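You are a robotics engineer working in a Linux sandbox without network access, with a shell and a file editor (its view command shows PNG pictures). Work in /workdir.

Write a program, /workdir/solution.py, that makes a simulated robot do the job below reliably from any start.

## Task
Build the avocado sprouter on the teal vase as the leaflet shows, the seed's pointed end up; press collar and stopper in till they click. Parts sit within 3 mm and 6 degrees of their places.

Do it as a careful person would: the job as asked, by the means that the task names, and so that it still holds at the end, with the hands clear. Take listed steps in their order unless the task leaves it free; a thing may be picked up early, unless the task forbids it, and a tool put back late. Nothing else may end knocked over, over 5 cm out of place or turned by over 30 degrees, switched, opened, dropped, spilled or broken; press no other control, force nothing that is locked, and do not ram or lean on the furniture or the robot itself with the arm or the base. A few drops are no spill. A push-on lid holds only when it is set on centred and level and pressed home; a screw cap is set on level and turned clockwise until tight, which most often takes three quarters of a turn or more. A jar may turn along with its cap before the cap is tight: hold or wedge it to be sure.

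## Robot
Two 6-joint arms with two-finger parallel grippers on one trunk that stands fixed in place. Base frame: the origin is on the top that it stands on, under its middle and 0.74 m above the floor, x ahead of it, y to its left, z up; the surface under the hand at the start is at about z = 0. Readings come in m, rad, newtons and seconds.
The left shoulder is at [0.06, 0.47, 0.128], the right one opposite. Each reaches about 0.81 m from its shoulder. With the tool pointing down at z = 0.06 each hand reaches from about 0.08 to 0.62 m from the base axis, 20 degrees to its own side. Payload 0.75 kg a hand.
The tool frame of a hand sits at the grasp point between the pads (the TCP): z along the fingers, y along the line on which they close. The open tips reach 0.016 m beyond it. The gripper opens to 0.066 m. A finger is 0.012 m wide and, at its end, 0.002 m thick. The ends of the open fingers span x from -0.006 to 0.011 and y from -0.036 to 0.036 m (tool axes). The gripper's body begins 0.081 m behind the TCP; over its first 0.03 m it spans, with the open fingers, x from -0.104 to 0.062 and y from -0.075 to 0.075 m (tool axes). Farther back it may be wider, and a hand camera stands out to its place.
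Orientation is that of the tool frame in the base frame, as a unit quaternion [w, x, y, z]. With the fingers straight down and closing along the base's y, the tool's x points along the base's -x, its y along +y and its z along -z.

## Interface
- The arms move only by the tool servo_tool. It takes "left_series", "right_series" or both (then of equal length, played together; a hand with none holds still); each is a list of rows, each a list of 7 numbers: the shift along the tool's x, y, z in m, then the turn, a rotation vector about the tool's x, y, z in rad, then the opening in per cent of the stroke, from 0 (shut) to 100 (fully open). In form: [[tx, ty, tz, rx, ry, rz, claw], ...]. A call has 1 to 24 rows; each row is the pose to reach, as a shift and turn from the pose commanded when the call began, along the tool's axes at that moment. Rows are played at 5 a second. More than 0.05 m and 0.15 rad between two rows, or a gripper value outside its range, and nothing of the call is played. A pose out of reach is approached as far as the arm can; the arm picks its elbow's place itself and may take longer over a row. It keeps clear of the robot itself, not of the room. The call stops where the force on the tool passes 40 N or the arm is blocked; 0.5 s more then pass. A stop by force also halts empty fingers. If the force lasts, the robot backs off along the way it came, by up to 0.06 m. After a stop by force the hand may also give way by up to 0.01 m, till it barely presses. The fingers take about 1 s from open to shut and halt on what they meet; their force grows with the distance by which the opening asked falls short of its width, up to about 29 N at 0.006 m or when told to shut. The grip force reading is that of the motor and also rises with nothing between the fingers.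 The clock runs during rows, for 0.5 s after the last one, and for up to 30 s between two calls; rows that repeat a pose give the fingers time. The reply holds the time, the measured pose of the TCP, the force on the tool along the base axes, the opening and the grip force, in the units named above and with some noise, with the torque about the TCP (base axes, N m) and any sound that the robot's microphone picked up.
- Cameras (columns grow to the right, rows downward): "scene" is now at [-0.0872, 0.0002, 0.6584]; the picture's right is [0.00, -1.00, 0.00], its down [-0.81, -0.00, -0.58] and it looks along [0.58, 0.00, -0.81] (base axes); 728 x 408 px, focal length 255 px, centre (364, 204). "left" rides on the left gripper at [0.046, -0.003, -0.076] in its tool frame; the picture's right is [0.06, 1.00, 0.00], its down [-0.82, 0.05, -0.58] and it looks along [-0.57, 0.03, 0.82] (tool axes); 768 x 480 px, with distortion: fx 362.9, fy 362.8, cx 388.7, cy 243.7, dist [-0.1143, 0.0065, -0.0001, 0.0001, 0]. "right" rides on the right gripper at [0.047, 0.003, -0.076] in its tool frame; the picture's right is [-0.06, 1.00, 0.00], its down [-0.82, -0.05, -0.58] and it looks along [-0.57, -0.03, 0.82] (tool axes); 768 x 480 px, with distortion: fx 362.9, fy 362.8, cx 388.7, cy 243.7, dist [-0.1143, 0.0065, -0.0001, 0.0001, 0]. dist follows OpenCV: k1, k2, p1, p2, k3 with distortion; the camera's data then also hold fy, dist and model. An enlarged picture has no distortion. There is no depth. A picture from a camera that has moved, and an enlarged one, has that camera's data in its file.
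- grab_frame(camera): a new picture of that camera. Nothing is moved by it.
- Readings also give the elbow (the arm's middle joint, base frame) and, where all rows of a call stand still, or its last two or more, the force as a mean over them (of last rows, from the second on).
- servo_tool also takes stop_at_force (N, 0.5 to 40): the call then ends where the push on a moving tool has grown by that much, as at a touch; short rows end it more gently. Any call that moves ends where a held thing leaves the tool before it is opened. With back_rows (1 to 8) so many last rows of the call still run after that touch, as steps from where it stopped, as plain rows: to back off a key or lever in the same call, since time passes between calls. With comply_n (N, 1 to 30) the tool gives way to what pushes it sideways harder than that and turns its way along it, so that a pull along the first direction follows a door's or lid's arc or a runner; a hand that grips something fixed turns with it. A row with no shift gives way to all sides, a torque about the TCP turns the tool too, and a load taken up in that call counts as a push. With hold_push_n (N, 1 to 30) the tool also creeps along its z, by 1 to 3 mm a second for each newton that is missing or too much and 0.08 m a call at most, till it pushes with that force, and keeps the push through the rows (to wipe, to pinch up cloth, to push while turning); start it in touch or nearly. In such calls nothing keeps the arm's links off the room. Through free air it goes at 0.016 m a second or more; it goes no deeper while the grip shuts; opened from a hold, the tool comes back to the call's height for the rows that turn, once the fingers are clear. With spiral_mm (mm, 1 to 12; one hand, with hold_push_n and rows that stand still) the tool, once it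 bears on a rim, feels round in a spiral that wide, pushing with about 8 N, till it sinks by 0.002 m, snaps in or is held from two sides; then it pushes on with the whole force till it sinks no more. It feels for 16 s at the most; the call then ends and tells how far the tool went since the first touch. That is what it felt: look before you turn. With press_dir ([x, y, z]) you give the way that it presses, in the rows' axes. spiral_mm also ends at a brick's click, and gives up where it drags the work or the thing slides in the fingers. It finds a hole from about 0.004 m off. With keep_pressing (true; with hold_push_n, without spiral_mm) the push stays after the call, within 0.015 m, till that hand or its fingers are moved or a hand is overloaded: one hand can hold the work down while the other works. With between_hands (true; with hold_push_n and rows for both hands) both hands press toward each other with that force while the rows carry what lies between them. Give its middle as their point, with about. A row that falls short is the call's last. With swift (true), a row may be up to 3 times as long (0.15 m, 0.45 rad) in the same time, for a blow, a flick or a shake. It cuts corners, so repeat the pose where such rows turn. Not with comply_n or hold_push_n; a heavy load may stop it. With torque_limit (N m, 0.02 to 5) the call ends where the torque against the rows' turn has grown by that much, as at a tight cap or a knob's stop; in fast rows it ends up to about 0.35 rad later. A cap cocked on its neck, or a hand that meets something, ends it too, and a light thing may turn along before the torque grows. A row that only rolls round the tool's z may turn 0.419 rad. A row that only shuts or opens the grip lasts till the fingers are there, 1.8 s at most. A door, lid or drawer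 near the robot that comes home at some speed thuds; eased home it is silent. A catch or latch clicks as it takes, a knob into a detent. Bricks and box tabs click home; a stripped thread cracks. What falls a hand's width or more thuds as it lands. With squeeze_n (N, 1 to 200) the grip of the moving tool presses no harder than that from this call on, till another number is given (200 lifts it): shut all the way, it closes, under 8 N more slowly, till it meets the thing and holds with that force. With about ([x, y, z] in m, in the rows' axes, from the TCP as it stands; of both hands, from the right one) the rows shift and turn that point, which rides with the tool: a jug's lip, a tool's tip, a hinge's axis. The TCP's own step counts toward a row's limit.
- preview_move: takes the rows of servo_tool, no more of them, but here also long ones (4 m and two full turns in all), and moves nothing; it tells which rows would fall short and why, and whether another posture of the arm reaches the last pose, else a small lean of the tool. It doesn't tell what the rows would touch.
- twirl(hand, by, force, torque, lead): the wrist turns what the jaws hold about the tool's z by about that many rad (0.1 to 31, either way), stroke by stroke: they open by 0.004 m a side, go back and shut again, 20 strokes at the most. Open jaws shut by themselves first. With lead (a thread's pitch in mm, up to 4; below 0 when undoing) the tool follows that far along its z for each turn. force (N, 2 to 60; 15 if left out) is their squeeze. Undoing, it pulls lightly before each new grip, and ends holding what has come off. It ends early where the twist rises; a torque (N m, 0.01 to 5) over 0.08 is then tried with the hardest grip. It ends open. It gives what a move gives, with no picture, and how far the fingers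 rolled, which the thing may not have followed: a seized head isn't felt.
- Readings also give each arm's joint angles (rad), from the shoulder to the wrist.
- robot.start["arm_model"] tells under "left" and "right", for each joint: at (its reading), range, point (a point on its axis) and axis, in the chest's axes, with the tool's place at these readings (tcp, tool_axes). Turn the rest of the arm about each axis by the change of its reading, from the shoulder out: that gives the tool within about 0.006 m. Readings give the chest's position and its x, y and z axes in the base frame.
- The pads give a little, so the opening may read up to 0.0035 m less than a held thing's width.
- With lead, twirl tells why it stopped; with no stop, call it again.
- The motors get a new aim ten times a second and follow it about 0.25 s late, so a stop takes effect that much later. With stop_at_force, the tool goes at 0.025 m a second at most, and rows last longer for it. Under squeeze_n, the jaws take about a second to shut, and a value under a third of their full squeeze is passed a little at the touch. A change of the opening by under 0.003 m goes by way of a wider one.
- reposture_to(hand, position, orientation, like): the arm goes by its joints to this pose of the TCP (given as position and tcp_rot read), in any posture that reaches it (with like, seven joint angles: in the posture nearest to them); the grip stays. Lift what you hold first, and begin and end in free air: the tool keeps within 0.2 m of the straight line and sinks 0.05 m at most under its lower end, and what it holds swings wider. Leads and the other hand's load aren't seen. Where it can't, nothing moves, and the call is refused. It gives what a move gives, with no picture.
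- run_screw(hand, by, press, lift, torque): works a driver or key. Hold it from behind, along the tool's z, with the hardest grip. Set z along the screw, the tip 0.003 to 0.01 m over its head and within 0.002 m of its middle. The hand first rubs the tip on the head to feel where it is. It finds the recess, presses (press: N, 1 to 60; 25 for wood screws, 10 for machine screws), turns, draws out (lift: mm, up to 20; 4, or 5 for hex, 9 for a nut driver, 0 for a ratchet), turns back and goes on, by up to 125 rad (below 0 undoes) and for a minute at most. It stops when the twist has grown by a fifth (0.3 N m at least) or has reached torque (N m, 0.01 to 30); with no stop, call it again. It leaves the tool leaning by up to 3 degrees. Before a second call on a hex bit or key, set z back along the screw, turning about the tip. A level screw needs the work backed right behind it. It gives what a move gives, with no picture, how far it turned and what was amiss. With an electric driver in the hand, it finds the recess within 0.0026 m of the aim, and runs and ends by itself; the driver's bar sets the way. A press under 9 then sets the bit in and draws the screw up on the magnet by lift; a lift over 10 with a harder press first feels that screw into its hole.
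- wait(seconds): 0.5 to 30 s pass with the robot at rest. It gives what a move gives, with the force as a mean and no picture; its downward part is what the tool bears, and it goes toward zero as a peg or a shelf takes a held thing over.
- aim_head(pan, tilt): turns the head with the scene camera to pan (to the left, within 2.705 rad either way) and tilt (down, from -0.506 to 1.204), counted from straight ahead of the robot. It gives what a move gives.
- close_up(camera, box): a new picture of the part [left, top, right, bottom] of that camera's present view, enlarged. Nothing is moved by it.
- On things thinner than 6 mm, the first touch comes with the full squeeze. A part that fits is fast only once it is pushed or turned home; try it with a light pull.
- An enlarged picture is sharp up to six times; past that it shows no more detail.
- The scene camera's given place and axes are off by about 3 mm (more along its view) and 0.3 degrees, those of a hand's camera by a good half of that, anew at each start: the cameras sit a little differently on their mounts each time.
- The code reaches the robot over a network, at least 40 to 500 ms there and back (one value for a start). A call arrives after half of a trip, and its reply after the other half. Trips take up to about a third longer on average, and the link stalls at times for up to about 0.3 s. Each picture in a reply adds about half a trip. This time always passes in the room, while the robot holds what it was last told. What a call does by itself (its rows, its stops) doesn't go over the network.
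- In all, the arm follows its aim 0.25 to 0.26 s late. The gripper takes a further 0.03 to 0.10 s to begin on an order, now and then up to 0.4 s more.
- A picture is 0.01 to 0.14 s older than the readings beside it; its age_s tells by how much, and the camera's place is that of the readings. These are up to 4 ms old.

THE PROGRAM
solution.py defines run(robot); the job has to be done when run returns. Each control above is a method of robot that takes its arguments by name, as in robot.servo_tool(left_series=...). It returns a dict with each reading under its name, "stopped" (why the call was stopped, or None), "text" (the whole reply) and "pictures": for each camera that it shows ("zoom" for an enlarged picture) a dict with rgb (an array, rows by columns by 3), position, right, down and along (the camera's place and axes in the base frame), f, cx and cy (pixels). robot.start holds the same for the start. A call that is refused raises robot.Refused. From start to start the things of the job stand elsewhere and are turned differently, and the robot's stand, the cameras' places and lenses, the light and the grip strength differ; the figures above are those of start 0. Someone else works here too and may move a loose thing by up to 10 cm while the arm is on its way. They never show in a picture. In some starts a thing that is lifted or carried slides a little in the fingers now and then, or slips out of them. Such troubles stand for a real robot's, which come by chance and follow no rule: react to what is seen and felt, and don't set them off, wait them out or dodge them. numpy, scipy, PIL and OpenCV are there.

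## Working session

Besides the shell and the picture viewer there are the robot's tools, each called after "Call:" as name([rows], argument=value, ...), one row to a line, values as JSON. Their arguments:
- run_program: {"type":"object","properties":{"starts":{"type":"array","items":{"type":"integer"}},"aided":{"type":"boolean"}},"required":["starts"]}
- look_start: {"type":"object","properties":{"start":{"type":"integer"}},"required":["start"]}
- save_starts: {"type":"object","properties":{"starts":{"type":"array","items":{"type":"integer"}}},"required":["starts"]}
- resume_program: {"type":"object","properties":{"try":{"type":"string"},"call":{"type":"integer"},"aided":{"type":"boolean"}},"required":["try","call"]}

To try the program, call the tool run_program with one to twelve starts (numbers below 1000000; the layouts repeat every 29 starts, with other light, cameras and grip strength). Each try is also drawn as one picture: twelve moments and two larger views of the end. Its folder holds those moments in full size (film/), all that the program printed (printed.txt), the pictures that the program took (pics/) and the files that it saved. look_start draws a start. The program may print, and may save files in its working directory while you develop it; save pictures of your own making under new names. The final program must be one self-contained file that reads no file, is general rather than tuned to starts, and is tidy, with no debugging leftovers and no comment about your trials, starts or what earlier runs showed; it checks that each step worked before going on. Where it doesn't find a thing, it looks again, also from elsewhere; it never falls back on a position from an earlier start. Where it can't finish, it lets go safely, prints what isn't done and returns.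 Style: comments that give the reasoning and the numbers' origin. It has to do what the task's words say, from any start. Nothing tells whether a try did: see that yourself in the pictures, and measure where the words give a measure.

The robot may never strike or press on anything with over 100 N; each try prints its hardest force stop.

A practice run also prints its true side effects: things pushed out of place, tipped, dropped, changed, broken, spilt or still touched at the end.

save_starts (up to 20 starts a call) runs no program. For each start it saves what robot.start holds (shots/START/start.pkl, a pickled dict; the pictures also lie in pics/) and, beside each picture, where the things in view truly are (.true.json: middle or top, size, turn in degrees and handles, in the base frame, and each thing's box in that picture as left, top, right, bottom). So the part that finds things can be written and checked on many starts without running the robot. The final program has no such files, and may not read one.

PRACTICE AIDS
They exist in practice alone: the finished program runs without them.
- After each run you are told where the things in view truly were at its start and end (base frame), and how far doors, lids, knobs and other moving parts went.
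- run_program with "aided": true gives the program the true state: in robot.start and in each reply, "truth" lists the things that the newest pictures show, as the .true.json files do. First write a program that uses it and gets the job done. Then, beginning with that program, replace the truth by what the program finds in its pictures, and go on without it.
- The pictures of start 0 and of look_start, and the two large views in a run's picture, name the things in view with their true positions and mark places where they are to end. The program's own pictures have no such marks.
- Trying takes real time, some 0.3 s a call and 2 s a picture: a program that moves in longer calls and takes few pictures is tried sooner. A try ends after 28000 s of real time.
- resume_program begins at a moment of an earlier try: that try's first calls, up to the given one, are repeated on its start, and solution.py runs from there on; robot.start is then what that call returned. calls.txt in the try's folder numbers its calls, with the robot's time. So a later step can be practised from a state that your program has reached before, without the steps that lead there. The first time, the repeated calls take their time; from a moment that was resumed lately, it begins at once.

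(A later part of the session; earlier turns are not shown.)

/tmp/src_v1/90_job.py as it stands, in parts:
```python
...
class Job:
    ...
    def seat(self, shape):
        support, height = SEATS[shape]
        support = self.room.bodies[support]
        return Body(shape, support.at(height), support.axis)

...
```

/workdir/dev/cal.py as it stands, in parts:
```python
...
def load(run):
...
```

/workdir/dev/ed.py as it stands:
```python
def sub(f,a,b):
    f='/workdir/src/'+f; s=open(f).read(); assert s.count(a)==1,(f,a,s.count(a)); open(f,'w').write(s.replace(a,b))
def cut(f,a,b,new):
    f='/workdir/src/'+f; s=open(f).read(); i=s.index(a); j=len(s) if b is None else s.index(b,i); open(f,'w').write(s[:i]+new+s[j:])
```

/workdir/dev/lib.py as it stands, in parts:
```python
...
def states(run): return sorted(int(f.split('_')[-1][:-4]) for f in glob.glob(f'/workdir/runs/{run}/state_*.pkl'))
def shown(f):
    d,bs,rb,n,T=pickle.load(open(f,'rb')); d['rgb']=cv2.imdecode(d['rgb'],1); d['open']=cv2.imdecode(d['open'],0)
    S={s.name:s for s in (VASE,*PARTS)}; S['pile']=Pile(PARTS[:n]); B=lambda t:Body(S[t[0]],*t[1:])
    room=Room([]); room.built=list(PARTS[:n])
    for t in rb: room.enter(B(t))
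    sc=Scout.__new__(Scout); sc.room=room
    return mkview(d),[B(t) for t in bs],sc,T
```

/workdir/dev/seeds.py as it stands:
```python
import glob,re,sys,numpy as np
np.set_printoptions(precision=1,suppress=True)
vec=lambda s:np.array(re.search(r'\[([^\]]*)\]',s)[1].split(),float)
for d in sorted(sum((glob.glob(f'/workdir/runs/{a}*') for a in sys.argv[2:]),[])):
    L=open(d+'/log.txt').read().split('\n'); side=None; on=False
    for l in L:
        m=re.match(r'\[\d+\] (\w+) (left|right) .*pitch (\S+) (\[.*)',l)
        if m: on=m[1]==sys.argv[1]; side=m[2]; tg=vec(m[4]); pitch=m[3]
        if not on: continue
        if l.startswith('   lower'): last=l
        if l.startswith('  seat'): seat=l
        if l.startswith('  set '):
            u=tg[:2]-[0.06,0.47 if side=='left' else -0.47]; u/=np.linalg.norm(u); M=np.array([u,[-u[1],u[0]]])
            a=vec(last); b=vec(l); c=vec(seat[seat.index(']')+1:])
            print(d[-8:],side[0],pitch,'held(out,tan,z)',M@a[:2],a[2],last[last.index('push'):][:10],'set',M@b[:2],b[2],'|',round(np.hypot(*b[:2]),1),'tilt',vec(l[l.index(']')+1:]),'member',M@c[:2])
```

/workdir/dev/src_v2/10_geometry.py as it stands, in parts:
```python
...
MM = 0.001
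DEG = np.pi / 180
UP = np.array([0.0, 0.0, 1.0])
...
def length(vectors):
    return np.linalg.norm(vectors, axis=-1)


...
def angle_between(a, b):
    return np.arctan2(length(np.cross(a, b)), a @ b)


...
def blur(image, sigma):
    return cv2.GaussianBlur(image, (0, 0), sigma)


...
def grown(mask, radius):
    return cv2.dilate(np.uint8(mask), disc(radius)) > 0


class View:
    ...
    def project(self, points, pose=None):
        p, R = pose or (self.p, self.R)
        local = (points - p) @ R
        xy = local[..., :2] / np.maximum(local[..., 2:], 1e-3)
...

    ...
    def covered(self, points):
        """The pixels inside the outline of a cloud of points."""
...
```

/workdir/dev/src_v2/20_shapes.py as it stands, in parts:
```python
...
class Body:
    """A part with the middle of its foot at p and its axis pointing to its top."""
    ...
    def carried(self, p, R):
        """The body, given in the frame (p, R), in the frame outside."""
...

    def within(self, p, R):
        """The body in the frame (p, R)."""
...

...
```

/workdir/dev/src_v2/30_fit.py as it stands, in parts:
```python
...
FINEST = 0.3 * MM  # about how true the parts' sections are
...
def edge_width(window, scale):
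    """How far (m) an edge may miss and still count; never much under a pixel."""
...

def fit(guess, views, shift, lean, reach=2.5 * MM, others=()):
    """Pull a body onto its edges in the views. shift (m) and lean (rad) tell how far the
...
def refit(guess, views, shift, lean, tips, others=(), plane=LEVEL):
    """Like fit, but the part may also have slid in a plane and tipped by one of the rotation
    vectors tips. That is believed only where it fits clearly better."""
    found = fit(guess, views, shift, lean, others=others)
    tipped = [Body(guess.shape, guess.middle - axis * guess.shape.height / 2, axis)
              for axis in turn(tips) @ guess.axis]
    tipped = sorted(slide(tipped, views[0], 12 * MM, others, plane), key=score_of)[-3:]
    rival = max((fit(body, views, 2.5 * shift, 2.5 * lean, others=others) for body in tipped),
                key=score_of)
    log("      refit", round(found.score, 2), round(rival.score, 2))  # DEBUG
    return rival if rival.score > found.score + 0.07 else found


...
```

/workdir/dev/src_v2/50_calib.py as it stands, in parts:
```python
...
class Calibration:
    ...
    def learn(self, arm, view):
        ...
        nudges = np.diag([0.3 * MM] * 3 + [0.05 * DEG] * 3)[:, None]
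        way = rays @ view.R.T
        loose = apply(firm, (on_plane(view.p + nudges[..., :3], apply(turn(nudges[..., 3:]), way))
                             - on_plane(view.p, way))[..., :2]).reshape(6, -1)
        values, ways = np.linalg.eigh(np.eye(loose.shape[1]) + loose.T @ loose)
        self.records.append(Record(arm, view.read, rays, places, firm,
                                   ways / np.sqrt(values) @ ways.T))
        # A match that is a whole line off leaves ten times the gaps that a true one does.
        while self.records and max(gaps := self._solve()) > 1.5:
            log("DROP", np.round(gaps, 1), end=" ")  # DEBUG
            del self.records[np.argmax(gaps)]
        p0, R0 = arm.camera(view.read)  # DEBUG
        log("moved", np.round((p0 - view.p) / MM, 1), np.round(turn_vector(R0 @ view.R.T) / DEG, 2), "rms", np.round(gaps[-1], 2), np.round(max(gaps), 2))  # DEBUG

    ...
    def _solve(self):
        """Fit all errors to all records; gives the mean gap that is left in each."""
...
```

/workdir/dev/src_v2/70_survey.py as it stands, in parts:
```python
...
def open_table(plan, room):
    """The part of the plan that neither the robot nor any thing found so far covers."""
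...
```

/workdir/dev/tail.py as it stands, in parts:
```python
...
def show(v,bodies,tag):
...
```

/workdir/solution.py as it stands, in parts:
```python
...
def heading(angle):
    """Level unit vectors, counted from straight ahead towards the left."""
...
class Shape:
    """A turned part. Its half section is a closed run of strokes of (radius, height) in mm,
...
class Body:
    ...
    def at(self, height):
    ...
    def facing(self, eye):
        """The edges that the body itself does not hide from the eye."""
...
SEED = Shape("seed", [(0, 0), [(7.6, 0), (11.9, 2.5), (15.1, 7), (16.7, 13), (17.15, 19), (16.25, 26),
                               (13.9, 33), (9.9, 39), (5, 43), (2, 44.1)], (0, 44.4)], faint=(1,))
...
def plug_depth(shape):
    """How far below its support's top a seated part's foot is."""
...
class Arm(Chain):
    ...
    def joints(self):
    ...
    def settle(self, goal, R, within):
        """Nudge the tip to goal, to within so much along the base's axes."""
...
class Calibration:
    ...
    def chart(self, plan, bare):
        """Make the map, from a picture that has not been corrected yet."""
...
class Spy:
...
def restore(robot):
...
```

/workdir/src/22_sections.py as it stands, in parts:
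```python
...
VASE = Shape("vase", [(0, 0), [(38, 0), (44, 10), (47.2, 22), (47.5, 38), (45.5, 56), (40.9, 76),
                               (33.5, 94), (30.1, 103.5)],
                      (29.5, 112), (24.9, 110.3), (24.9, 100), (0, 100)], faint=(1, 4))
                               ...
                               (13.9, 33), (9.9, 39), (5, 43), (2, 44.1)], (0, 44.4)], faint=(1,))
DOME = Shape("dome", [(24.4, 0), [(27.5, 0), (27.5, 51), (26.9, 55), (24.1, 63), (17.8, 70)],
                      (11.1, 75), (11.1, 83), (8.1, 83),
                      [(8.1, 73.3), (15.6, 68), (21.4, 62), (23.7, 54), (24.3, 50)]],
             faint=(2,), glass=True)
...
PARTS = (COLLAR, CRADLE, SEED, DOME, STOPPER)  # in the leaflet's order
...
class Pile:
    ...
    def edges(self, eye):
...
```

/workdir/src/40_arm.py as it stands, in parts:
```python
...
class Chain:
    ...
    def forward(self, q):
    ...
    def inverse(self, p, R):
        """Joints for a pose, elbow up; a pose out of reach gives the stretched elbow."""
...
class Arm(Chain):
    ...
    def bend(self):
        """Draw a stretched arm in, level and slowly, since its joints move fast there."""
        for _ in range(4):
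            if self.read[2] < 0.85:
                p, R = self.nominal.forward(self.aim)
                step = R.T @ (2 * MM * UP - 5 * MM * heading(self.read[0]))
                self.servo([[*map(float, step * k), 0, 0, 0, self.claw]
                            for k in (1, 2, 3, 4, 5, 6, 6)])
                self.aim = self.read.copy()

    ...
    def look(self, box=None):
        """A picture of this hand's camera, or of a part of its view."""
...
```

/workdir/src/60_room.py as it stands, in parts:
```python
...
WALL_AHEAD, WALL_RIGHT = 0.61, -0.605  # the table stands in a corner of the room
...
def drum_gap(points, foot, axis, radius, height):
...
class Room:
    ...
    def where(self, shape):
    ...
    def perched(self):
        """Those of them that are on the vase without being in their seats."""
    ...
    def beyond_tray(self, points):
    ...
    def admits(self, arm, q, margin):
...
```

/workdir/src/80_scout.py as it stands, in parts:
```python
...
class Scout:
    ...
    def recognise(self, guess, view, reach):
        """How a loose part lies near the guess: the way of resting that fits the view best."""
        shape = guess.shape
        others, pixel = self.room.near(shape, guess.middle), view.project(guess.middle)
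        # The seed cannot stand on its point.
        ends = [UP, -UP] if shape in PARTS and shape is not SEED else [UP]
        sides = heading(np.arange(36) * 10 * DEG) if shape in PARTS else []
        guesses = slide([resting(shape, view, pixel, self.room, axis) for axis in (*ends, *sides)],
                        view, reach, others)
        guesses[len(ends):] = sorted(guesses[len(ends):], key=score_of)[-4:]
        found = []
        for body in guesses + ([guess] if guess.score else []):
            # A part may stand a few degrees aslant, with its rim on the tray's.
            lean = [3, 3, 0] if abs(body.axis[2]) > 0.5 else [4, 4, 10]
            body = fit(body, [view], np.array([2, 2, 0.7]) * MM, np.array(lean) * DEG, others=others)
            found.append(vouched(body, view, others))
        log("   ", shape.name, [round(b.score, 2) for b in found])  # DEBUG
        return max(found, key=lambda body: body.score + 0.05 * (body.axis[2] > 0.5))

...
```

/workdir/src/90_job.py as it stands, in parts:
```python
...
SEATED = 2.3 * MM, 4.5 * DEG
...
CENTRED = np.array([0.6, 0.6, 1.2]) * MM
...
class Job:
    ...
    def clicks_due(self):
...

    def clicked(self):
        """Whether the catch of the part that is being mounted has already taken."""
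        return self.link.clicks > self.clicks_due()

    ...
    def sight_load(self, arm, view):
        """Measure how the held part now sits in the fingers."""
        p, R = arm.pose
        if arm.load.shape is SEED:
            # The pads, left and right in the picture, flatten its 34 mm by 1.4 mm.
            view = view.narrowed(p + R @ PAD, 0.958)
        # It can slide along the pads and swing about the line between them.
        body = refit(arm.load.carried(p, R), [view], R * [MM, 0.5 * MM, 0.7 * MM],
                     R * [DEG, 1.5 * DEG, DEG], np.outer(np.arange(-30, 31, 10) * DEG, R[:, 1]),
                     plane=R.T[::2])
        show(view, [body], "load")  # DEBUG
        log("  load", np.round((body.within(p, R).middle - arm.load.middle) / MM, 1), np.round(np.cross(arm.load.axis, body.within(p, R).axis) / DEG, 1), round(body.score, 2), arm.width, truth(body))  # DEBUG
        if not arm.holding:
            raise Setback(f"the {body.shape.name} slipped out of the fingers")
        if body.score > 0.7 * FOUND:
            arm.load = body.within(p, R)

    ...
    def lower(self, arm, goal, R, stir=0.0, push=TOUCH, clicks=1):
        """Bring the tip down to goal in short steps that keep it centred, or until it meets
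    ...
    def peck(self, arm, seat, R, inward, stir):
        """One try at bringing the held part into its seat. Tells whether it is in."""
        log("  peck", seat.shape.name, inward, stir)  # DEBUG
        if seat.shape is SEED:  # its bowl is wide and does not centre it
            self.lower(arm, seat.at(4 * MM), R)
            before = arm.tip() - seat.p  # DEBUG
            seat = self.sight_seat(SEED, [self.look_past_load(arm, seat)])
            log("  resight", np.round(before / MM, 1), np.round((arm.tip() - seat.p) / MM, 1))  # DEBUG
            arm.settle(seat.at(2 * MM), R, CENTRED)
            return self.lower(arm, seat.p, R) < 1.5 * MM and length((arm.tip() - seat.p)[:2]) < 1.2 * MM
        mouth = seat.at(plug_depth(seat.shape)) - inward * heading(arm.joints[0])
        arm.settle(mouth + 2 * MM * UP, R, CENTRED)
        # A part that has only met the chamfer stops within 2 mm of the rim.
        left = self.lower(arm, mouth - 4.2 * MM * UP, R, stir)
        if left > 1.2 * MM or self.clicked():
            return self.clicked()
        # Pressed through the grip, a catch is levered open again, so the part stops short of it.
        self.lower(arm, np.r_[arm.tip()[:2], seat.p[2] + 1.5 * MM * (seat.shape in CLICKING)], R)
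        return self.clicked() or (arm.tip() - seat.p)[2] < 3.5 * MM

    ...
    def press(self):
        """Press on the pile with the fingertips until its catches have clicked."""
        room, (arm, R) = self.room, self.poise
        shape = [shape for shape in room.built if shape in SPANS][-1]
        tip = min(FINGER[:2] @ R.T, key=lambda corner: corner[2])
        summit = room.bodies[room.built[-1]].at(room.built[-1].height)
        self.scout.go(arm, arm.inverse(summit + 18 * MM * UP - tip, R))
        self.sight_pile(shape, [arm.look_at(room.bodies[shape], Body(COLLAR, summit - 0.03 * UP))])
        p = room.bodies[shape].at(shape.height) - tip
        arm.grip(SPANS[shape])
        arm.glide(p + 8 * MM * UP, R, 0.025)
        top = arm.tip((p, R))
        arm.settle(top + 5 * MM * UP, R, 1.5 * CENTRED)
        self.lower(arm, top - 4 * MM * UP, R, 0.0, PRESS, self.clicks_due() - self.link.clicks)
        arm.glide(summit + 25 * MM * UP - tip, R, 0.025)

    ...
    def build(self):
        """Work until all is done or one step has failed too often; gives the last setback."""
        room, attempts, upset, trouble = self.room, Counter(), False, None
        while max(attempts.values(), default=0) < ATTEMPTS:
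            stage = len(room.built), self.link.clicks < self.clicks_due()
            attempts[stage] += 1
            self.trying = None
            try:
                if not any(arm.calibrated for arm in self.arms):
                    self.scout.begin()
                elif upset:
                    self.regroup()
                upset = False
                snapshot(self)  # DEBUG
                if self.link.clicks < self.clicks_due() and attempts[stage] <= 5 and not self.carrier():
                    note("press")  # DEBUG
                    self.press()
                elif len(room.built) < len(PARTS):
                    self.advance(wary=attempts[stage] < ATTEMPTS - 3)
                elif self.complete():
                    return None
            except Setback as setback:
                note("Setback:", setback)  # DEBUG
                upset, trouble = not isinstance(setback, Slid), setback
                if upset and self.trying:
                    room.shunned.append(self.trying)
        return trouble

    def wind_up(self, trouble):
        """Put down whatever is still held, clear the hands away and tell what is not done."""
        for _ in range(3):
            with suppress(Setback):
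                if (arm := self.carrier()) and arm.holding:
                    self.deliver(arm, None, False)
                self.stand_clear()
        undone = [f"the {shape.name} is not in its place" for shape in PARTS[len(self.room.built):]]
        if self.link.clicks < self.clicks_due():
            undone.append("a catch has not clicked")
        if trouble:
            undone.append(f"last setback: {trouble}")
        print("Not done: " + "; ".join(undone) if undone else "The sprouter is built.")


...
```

View /tmp/a.png

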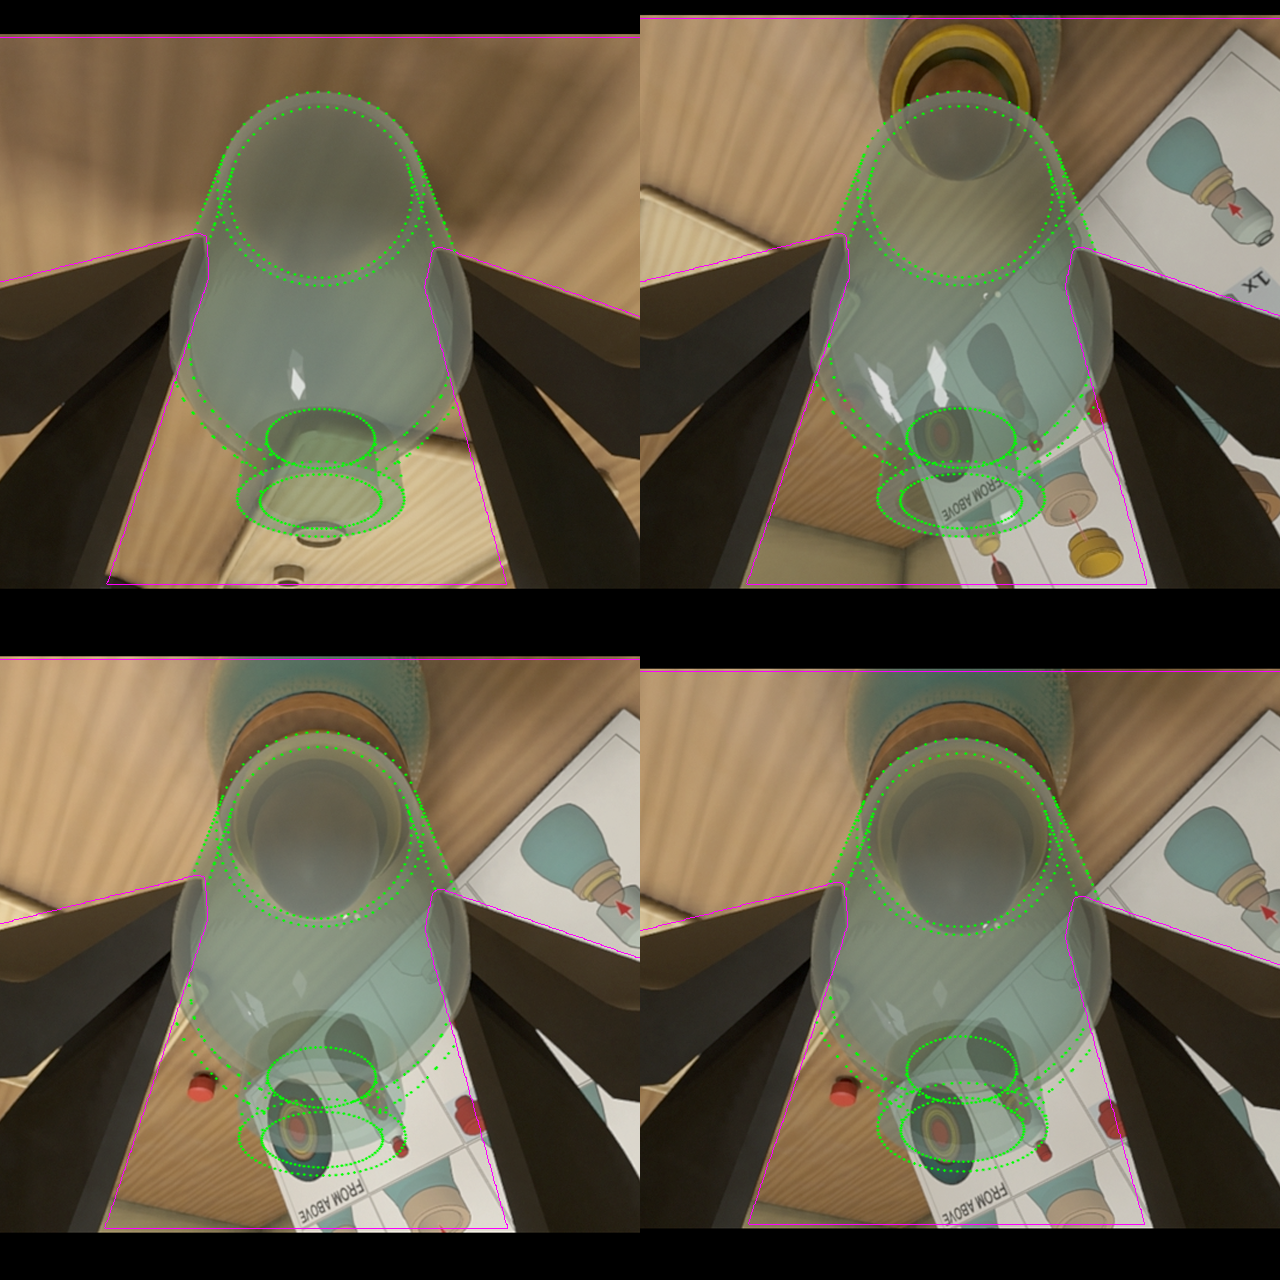

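```bash
cd /workdir && cat > /tmp/e.py <<'E'
exec(open('/workdir/dev/ed.py').read())
cut('90_job.py','''        body = refit(arm.load.carried(p, R), [view]''','''        show(view, [body], "load")''','''        guess = arm.load.carried(p, R)
        slack = R * [MM, 0.5 * MM, 0.7 * MM], R * [DEG, 1.5 * DEG, DEG]
        swings = np.outer(np.arange(-30, 31, 10) * DEG, R[:, 1])
        body = refit(guess, [view], *slack, swings, plane=R.T[::2])
        # A busy background can mislead that search, so slides straight down are tried singly.
        for drop in np.arange(3, 16, 3) * MM:
            if body.score < guess.score - 0.1:
                sunk = Body(guess.shape, guess.p - drop * UP, guess.axis)
                body = max(body, fit(sunk, [view], *slack), key=score_of)
''')
E
python3 /tmp/e.py; python3 - <<'E'
exec(open('/workdir/dev/lib.py').read())
v,bs,sc,T=shown(f'runs/054_start146/dbg_289_load.pkl'); g0=bs[0].within(v.p,v.R)
for c in (294,305,320):
    v,bs,sc,T=shown(f'runs/054_start146/dbg_{c}_load.pkl'); g=g0.carried(v.p,v.R)
    for drop in np.arange(0,16,3)*MM:
        b=fit(Body(DOME,g.p-drop*UP,g.axis),[v],0.7*MM,DEG); print(c,drop,(b.p-g.p)/MM,round(b.score,2))
E
```

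```text
294 0.0 [-0.05 -0.05 -0.65] 0.35
294 0.003 [ 0.38 -0.29 -4.12] 0.43
294 0.006 [ 0.58 -0.57 -5.07] 0.53
294 0.009000000000000001 [ 0.68 -0.76 -7.35] 0.34
294 0.012 [ -0.31   0.29 -10.89] 0.26
294 0.015 [ -0.23   0.03 -14.85] 0.3
305 0.0 [ 0.06 -0.22 -0.56] 0.35
305 0.003 [ 0.28 -0.48 -3.94] 0.44
305 0.006 [ 0.58 -0.96 -5.08] 0.49
305 0.009000000000000001 [ 0.59 -1.48 -7.88] 0.28
305 0.012 [ -0.39   0.13 -11.31] 0.25
305 0.015 [  0.18   0.06 -14.68] 0.3
320 0.0 [-0.02 -0.11 -0.59] 0.35
320 0.003 [ 0.2  -0.72 -3.77] 0.45
320 0.006 [ 0.2  -0.87 -4.98] 0.47
320 0.009000000000000001 [ 0.2  -0.96 -7.19] 0.32
320 0.012 [ -0.41   0.46 -11.86] 0.29
320 0.015 [ -0.27  -0.71 -14.5 ] 0.31
```

```bash
cd /workdir && python3 dev/seeds.py seed 054 | cut -c1-110; cat > /tmp/e.py <<'E'
exec(open('/workdir/dev/ed.py').read())
sub('90_job.py','np.arange(3, 16, 3) * MM','np.arange(3, 16, 2) * MM')
sub('90_job.py','''        if seat.shape is SEED:  # its bowl is wide''','''        bias = -inward * heading(arm.joints[0])
        if seat.shape is SEED:  # its bowl is wide''')
sub('90_job.py','arm.settle(seat.at(2 * MM), R, CENTRED)','arm.settle(seat.at(2 * MM) + bias, R, CENTRED)')
sub('90_job.py','seat.at(plug_depth(seat.shape)) - inward * heading(arm.joints[0])','seat.at(plug_depth(seat.shape)) + bias')
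sub('50_calib.py','''        while self.records and max(gaps := self._solve()) > 1.5:''','''        while self.records and max(gaps := self._solve()) > 1.5:''')
E
python3 /tmp/e.py; cat > fin.sh <<'E'
#!/bin/sh
cd /workdir; cat src/*.py | grep -v '# DEBUG$' > solution.py; python3 -m py_compile solution.py
E
chmod +x fin.sh; ./fin.sh; wc solution.py; awk 'length>100{print FILENAME":"FNR": "length}' solution.py; grep -nE '\b(log|note|keep|show|truth|snapshot|Spy)\(' solution.py; python3 -m pyflakes solution.py; python3 -m pycodestyle --version; head -12 solution.py
```

```text
start121 r 24 held(out,tan,z) [0.5 0.1] -0.2 push 1.4 1 set [0.4 0.3] -0.0 | 0.5 tilt [0.2 0.6] member [0. 0.]
start134 l 18 held(out,tan,z) [ 0.2 -0.1] -0.0 push -0.7  set [ 0.4 -0.3] -0.4 | 0.5 tilt [ 0.1 -0.2] member [
start139 l 25 held(out,tan,z) [0.6 0.4] -0.2 push 0.0 1 set [1.1 0.1] -0.0 | 1.1 tilt [ 0.4 -0.5] member [ 0.1
start143 r 28 held(out,tan,z) [0.5 0.1] 0.1 push 0.0 1 set [ 0.6 -0.1] 0.1 | 0.6 tilt [0.4 0.2] member [0. 0.]
start145 r 24 held(out,tan,z) [-0.4  0.1] 0.6 push -1.0  set [-0.1 -0.9] 0.3 | 0.9 tilt [0.2 0.3] member [-0. 
start146 l 11 held(out,tan,z) [ 0.4 -0.2] -0.0 push 0.0 1 set [ 0.3 -0.5] 0.1 | 0.5 tilt [-0.1 -0. ] member [0
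start155 r 11 held(out,tan,z) [ 0.2 -0.6] -0.7 push 1.4 1 set [ 0.7 -0.2] -0.0 | 0.7 tilt [-0.2  0.1] member [
start156 r 16 held(out,tan,z) [0.1 0.2] 0.2 push -0.7  set [0.2 0.6] 0.0 | 0.7 tilt [-0.  0.] member [-0.1 -0.
start157 l 9 held(out,tan,z) [ 0.1 -0.4] -0.1 push 0.0 1 set [ 0.1 -0.6] 0.0 | 0.6 tilt [ 0.7 -0.2] member [-0
start158 l 9 held(out,tan,z) [-0.2  0.5] 0.2 push 2.1 1 set [0.1 0.3] -0.1 | 0.3 tilt [ 0.4 -0.2] member [-0.2
start159 r 24 held(out,tan,z) [ 0.2 -0.1] 0.1 push 0.9 1 set [0.4 0.5] -0.0 | 0.7 tilt [0.1 0.3] member [0.  0
start161 r 9 held(out,tan,z) [-0.3 -0.3] -0.8 push 0.9 1 set [-0.5  0. ] 0.0 | 0.5 tilt [ 0.1 -0. ] member [ 0
  2126  13293 104353 solution.py
solution.py:309: 102
solution.py:487: 102
solution.py:493: 104
solution.py:514: 102
solution.py:614: 101
solution.py:815: 101
solution.py:1200: 106
solution.py:1300: 101
solution.py:1403: 103
solution.py:1509: 102
solution.py:1527: 101
solution.py:1569: 116
solution.py:1587: 103
solution.py:1631: 102
solution.py:1805: 101
solution.py:1860: 104
solution.py:1947: 105
solution.py:1980: 104
solution.py:1998: 104
solution.py:2055: 102
solution.py:2097: 104
113:        self.log = np.log(self.rgb.astype(np.float32) + 12)  # the offset tames grain in the dark
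627:        self.note(link.start)
672:    def note(self, reply):
688:        self.note(self.link.call("servo_tool", **{self.side + "_series": rows}))
821:        self.note(self.link.call("wait", seconds=0.5))  # the arm creeps on after a move
854:    return np.log(colour[..., :2] / colour[..., 1:]), (colour.max(2) > 42) & (view.open > 0)
from collections import Counter, namedtuple
from contextlib import suppress
from copy import copy
from itertools import product

import cv2
import numpy as np
from scipy.spatial.transform import Rotation

MM = 0.001
DEG = np.pi / 180
UP = np.array([0.0, 0.0, 1.0])
python3.13: No module named pyflakes
python3.13: No module named pycodestyle
```

```bash
cd /workdir && cat dev/r1.py; python3 -c "
exec(open('/workdir/dev/lib.py').read()); print(states('049_start143'))"; for n in 309 487 493 514 614 815 1200 1300 1403 1509 1527 1569 1587 1631 1805 1860 1947 1980 1998 2055 2097; do sed -n "${n}p" solution.py; done; python3 - <<'E'
import ast,collections
t=ast.parse(open('/workdir/solution.py').read())
loads=collections.Counter()
for n in ast.walk(t):
    if isinstance(n,ast.Name) and isinstance(n.ctx,ast.Load): loads[n.id]+=1
    if isinstance(n,ast.Attribute) and isinstance(n.ctx,ast.Load): loads[n.attr]+=1
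for n in ast.walk(t):
    if isinstance(n,(ast.FunctionDef,ast.ClassDef)) and not loads[n.name] and not n.name.startswith('__'): print('unused def',n.name)
    if isinstance(n,ast.Attribute) and isinstance(n.ctx,ast.Store) and not loads[n.attr]: print('unused attr',n.attr)
    if isinstance(n,ast.FunctionDef):
        L={m.id for m in ast.walk(n) if isinstance(m,ast.Name) and isinstance(m.ctx,ast.Load)}
        S={m.id for m in ast.walk(n) if isinstance(m,ast.Name) and isinstance(m.ctx,ast.Store)}|{a.arg for a in n.args.args}
        if S-L-{'_','self'}: print(n.name,S-L-{'_','self'})
for n in t.body:
    if isinstance(n,ast.Assign):
        for m in ast.walk(n):
            if isinstance(m,ast.Name) and isinstance(m.ctx,ast.Store) and not loads[m.id]: print('unused const',m.id)
E
```

```text
exec(open('/workdir/dev/lib.py').read())
class Rb: pass
rb=Rb(); rb.start=pickle.load(open('shots/8/start.pkl','rb'))
arms=[Arm(rb,'left'),Arm(rb,'right')]; a=arms[1]; arms[0].read=PARKED; room=Room(arms)
T=layout(37)
for n,s in NAMES.items(): room.bodies[s]=Body(s,np.array(T[n]['centre'])-UP*s.height/2)
room.tray=(np.array([.322,-.17,0]),np.eye(3))
for s in (CRADLE,DOME):
    b=room.bodies[s]; qs=[]
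    for pi,dy in ((25,40),(50,-30)):
        tgt=b.middle if s.height<.05 else b.at(s.height*.8); az=np.arctan2(*(tgt-a.shoulder)[1::-1])
        for d in (0,15,-15,30,-30,45,-45,60,-60,80,-80):
            R=hand_axes(az+(dy+d)*DEG,pi*DEG); p=tgt-R[:,2]*(s.radius+.015)+UP*(.012 if pi>30 else .02); q=a.inverse(p,R)
            if room.clearance(a,q[None],STROKE)[0]>.008: break
        qs.append(q)
    a.read=qs[0]; path=between(room.route(a,qs[1])[0],.03); print(qs)
    corner=a.shoulder+(about_z(path[:,0])@about_y(path[:,1]))[...,2]*.3
    print(corner.min(0),path[:,1].min(),a.frames(path)[0][:,1].min(0))
[50, 64, 94, 102, 112, 139, 151, 183, 201, 213, 246, 333, 397, 444, 509, 554, 621, 685, 748, 813, 876]
SEED = Shape("seed", [(0, 0), [(7.6, 0), (11.9, 2.5), (15.1, 7), (16.7, 13), (17.15, 19), (16.25, 26),
        theirs = view.project(other.edges(view, [thing for thing in others if thing is not other])[0])
    return Body(body.shape, body.p, body.axis, weight @ (np.abs(miss) < 1.6 * edge_width(FINEST, scale))
                   [-22.4, 4.8, -51.6], [22, 4.8, -51.6], [-22, 20, -51.6], [22.5, 29.8, -51.6]]) * MM
        return q + np.linalg.lstsq(np.r_[(slopes * weight).T, np.eye(6) / 1e-3], miss, rcond=None)[0]
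            view.open[grown(view.covered(corners * shares + corners[:, None] * (1 - shares)), 2)] = 0
            gaps += [drum_gap(points, foot, UP, ARM_FOOT, 0.012), drum_gap(points, foot, UP, 0.075, 0.15)]
        for stray, margin, speed in ((STRAY, 25 * MM, 0.15), (0, 25 * MM, 0.15), (0, 12 * MM, 0.06)):
        upright, level = cv2.blur(edges[..., 0], (3, 2 * tall)), cv2.blur(edges[..., 1], (2 * wide, 3))
                        scores.append(refit(thing, [enlarge(thing)], MM, DEG, [0 * UP], others).score)
            body = fit(body, [view], np.array([2, 2, 0.7]) * MM, np.array(lean) * DEG, others=others)
                       for xs in ((-0.09, 0.22), (0.2, 0.7)) for ys in ((-0.64, -0.28), (-0.3, 0.12), (0.1, 0.54))])
                if any(map(room.lacks, (VASE, *PARTS))) and not arm.load and room.admits(arm, q, 0.03):
        self.calibration.chart(plan, open_table(plan, room) & (plan.cells[..., 1] > WALL_RIGHT + 0.04)
    return length(body.middle - seat.middle) < SEATED[0] and angle_between(body.axis, UP) < SEATED[1]
        pile = refit(room.pile(), views, np.array([2, 2, 1]) * MM, 0.15 * DEG, [0 * UP], room.perched())
            if height < 0.7 * MM or arm.force[2] > max(friction, 2) + push or self.link.clicks >= clicks:
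            return self.lower(arm, seat.p, R) < 1.5 * MM and length((arm.tip() - seat.p)[:2]) < 1.2 * MM
        aside = np.clip((seat.at(depth) - hover) @ R[:, 0] - 0.022, -0.035, 0.035) * R[:, 0] * [1, 1, 0]
        """Bring the held part to this seat if there is one and the hold serves, else to the table."""
                if self.link.clicks < self.clicks_due() and attempts[stage] <= 5 and not self.carrier():
hides {'eye'}
bend {'p'}
```

```bash
cd /workdir && cat > /tmp/e.py <<'E'
exec(open('/workdir/dev/ed.py').read())
sub('10_geometry.py','from collections import Counter','''"""Builds the avocado sprouter on its vase: collar, cradle, seed, dome and stopper.

The head finds everything on the table, and the wood's grain calibrates the soft arms. Each part
is found by fitting its outline to pictures: where it lies, how it sits in the fingers, and how
it sits on the vase afterwards. The catches of collar and stopper are pressed until they are heard
to click. After any setback the arms stand clear, and the work goes on from a fresh look.
"""

from collections import Counter''')
cut('22_sections.py','SEED = Shape(','DOME = Shape(','''SEED = Shape("seed", [(0, 0), [(7.6, 0), (11.9, 2.5), (15.1, 7), (16.7, 13), (17.15, 19),
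                               (16.25, 26), (13.9, 33), (9.9, 39), (5, 43), (2, 44.1)],
                      (0, 44.4)], faint=(1,))
''')
sub('30_fit.py','''        theirs = view.project(other.edges(view, [thing for thing in others if thing is not other])[0])
''','''        rest = [thing for thing in others if thing is not other]
        theirs = view.project(other.edges(view, rest)[0])
''')
cut('30_fit.py','    return Body(body.shape, body.p, body.axis, weight @',None,'''    hits = weight @ (np.abs(miss) < 1.6 * edge_width(FINEST, scale))
    return Body(body.shape, body.p, body.axis,
                hits / max(len(points), 0.5 * len(body.facing(view.p)[0])))
''')
sub('40_arm.py','''[-22, 20, -51.6], [22.5''','''[-22, 20, -51.6],
                   [22.5''')
sub('40_arm.py','''        return q + np.linalg.lstsq(np.r_[(slopes * weight).T, np.eye(6) / 1e-3], miss, rcond=None)[0]''','''        rows = np.r_[(slopes * weight).T, np.eye(6) / 1e-3]
        return q + np.linalg.lstsq(rows, miss, rcond=None)[0]''')
sub('40_arm.py','''            view.open[grown(view.covered(corners * shares + corners[:, None] * (1 - shares)), 2)] = 0''','''            points = corners * shares + corners[:, None] * (1 - shares)
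            view.open[grown(view.covered(points), 2)] = 0''')
sub('40_arm.py','''                p, R = self.nominal.forward(self.aim)
                step''','''                R = self.nominal.forward(self.aim)[1]
                step''')
sub('60_room.py','''0.012), drum_gap(points, foot''','''0.012),
                     drum_gap(points, foot''')
sub('60_room.py','''(0, 25 * MM, 0.15), (0, 12''','''(0, 25 * MM, 0.15),
                                     (0, 12''')
sub('70_survey.py','''        upright, level = cv2.blur(edges[..., 0], (3, 2 * tall)), cv2.blur(edges[..., 1], (2 * wide, 3))''','''        upright = cv2.blur(edges[..., 0], (3, 2 * tall))
        level = cv2.blur(edges[..., 1], (2 * wide, 3))''')
sub('80_scout.py','''                        scores.append(refit(thing, [enlarge(thing)], MM, DEG, [0 * UP], others).score)''','''                        closer = enlarge(thing)
                        scores.append(refit(thing, [closer], MM, DEG, [0 * UP], others).score)''')
sub('80_scout.py','''            lean = [3, 3, 0] if abs(body.axis[2]) > 0.5 else [4, 4, 10]''','''            lean = np.array([3, 3, 0] if abs(body.axis[2]) > 0.5 else [4, 4, 10]) * DEG''')
sub('80_scout.py','np.array(lean) * DEG, others','lean, others')
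sub('80_scout.py','''(0.2, 0.7)) for ys in''','''(0.2, 0.7))
                       for ys in''')
sub('80_scout.py','''                if any(map(room.lacks, (VASE, *PARTS))) and not arm.load and room.admits(arm, q, 0.03):''','''                able = arm.calibrated and not arm.load and room.admits(arm, q, 0.03)
                if able and any(map(room.lacks, (VASE, *PARTS))):''')
sub('80_scout.py','''        self.calibration.chart(plan, open_table(plan, room) & (plan.cells[..., 1] > WALL_RIGHT + 0.04)
                               & (room.beyond_tray(plan.cells) > 15 * MM))''','''        table = open_table(plan, room) & (plan.cells[..., 1] > WALL_RIGHT + 0.04)
        self.calibration.chart(plan, table & (room.beyond_tray(plan.cells) > 15 * MM))''')
sub('90_job.py','''    return length(body.middle - seat.middle) < SEATED[0] and angle_between(body.axis, UP) < SEATED[1]''','''    shift, lean = length(body.middle - seat.middle), angle_between(body.axis, UP)
    return shift < SEATED[0] and lean < SEATED[1]''')
sub('90_job.py','''0.15 * DEG, [0 * UP], room.perched())''','''0.15 * DEG, [0 * UP],
                     room.perched())''')
sub('90_job.py','''            if height < 0.7 * MM or arm.force[2] > max(friction, 2) + push or self.link.clicks >= clicks:''','''            met = arm.force[2] > max(friction, 2) + push
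            if height < 0.7 * MM or met or self.link.clicks >= clicks:''')
sub('90_job.py','''            return self.lower(arm, seat.p, R) < 1.5 * MM and length(''','''            left = self.lower(arm, seat.p, R)
            return left < 1.5 * MM and length(''')
sub('90_job.py','''        aside = np.clip((seat.at(depth) - hover) @ R[:, 0] - 0.022, -0.035, 0.035) * R[:, 0] * [1, 1, 0]
        postures = arm.inverse(hover + np.outer([1, 0.5, 0], aside), R)''','''        aside = np.clip((seat.at(depth) - hover) @ R[:, 0] - 0.022, -0.035, 0.035)
        postures = arm.inverse(hover + np.outer([aside, aside / 2, 0], R[:, 0] * [1, 1, 0]), R)''')
sub('90_job.py','''"""Bring the held part to this seat if there is one and the hold serves, else to the table."""''','''"""Bring the held part to the seat, or to the table if there is none or the hold is bad."""''')
sub('90_job.py','''            stage = len(room.built), self.link.clicks < self.clicks_due()''','''            stage = len(room.built), self.unlatched()''')
sub('90_job.py','''if self.link.clicks < self.clicks_due() and attempts''','''if self.unlatched() and attempts''')
sub('90_job.py','''        if self.link.clicks < self.clicks_due():
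            undone''','''        if self.unlatched():
            undone''')
sub('90_job.py','''    def clicked(self):''','''    def unlatched(self):
        """Whether a part that is in its seat still has to click."""
        return self.link.clicks < self.clicks_due()

    def clicked(self):''')
sub('90_job.py','summit = room.bodies[room.built[-1]].at(','summit = room.where(room.built[-1]).at(')
E
python3 /tmp/e.py; cat > dev/re.py <<'E'

def run(robot):
    robot=Spy(robot); job=restore(robot); robot.job=job
    job.wind_up(job.build())
E
echo "049_start143 333" > dev/resume.txt; ./fin.sh; awk 'length>100{print FILENAME":"FNR": "length}' solution.py; ./mk.sh dev/re.py
```

```text
(no output)
```

Call:
resume_program(try="049_start143", call=333)

```text
start 143: the program ran to its end; ended at 929 s after 190 calls; force stops 0; side effects: none; picture: runs/055_start143/film.png
truly, at the start (base frame, m): sprouting vase middle [0.342, 0.057, 0.056], turned 79.0 degrees; seed cradle middle [0.141, -0.225, 0.01], turned -19.0 degrees; avocado seed middle [0.439, -0.193, 0.022], turned -128.0 degrees; glass dome middle [0.173, 0.027, 0.042], turned 146.0 degrees; cork collar middle [0.333, -0.204, 0.016], turned 7.0 degrees; vent stopper middle [0.458, -0.106, 0.012], turned -3.0 degrees; sprouter parts tray middle [0.322, -0.17, 0.007], turned -90.0 degrees; sprouter leaflet middle [0.609, -0.059, 0.133], turned -92.0 degrees
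truly, at the end (base frame, m): sprouting vase middle [0.429, 0.043, 0.056], turned 86.0 degrees; seed cradle middle [0.429, 0.044, 0.126], turned 63.0 degrees; avocado seed middle [0.43, 0.045, 0.145], turned -69.0 degrees; glass dome middle [0.43, 0.043, 0.167], turned -13.0 degrees; cork collar middle [0.429, 0.043, 0.115], turned 83.0 degrees; vent stopper middle [0.43, 0.043, 0.211], turned 71.0 degrees
[336] Setback: the dome was not found
[346] dome left 5.81 pitch -17 [0.14 0.08 0.  ]
[385] dome left 0.76 pitch 25 [0.43  0.034 0.126]
[426] stopper right 2.45 pitch 10 [ 0.14 -0.08  0.  ]
[463] stopper left 1.01 pitch 25 [0.432 0.035 0.199]
[507] press
[517]    heard snap, pop stopped None
[518]    heard snap stopped None
The sprouter is built.
```

```bash
cd /workdir && ls && cat fin.sh mk.sh && wc -l src/*.py
```

```text
__pycache__
dev
fin.sh
lay.py
mk.sh
mont.py
pics
runs
shots
solution.py
src
start0
#!/bin/sh
cd /workdir; cat src/*.py | grep -v '# DEBUG$' > solution.py; python3 -m py_compile solution.py
#!/bin/sh
cd /workdir; cat src/*.py dev/tail.py "$@" > solution.py; python3 -m py_compile solution.py
   173 src/10_geometry.py
   133 src/20_shapes.py
    55 src/22_sections.py
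   145 src/30_fit.py
   351 src/40_arm.py
   247 src/50_calib.py
   234 src/60_room.py
   131 src/70_survey.py
   212 src/80_scout.py
   145 src/85_plan.py
   378 src/90_job.py
  2204 total
```

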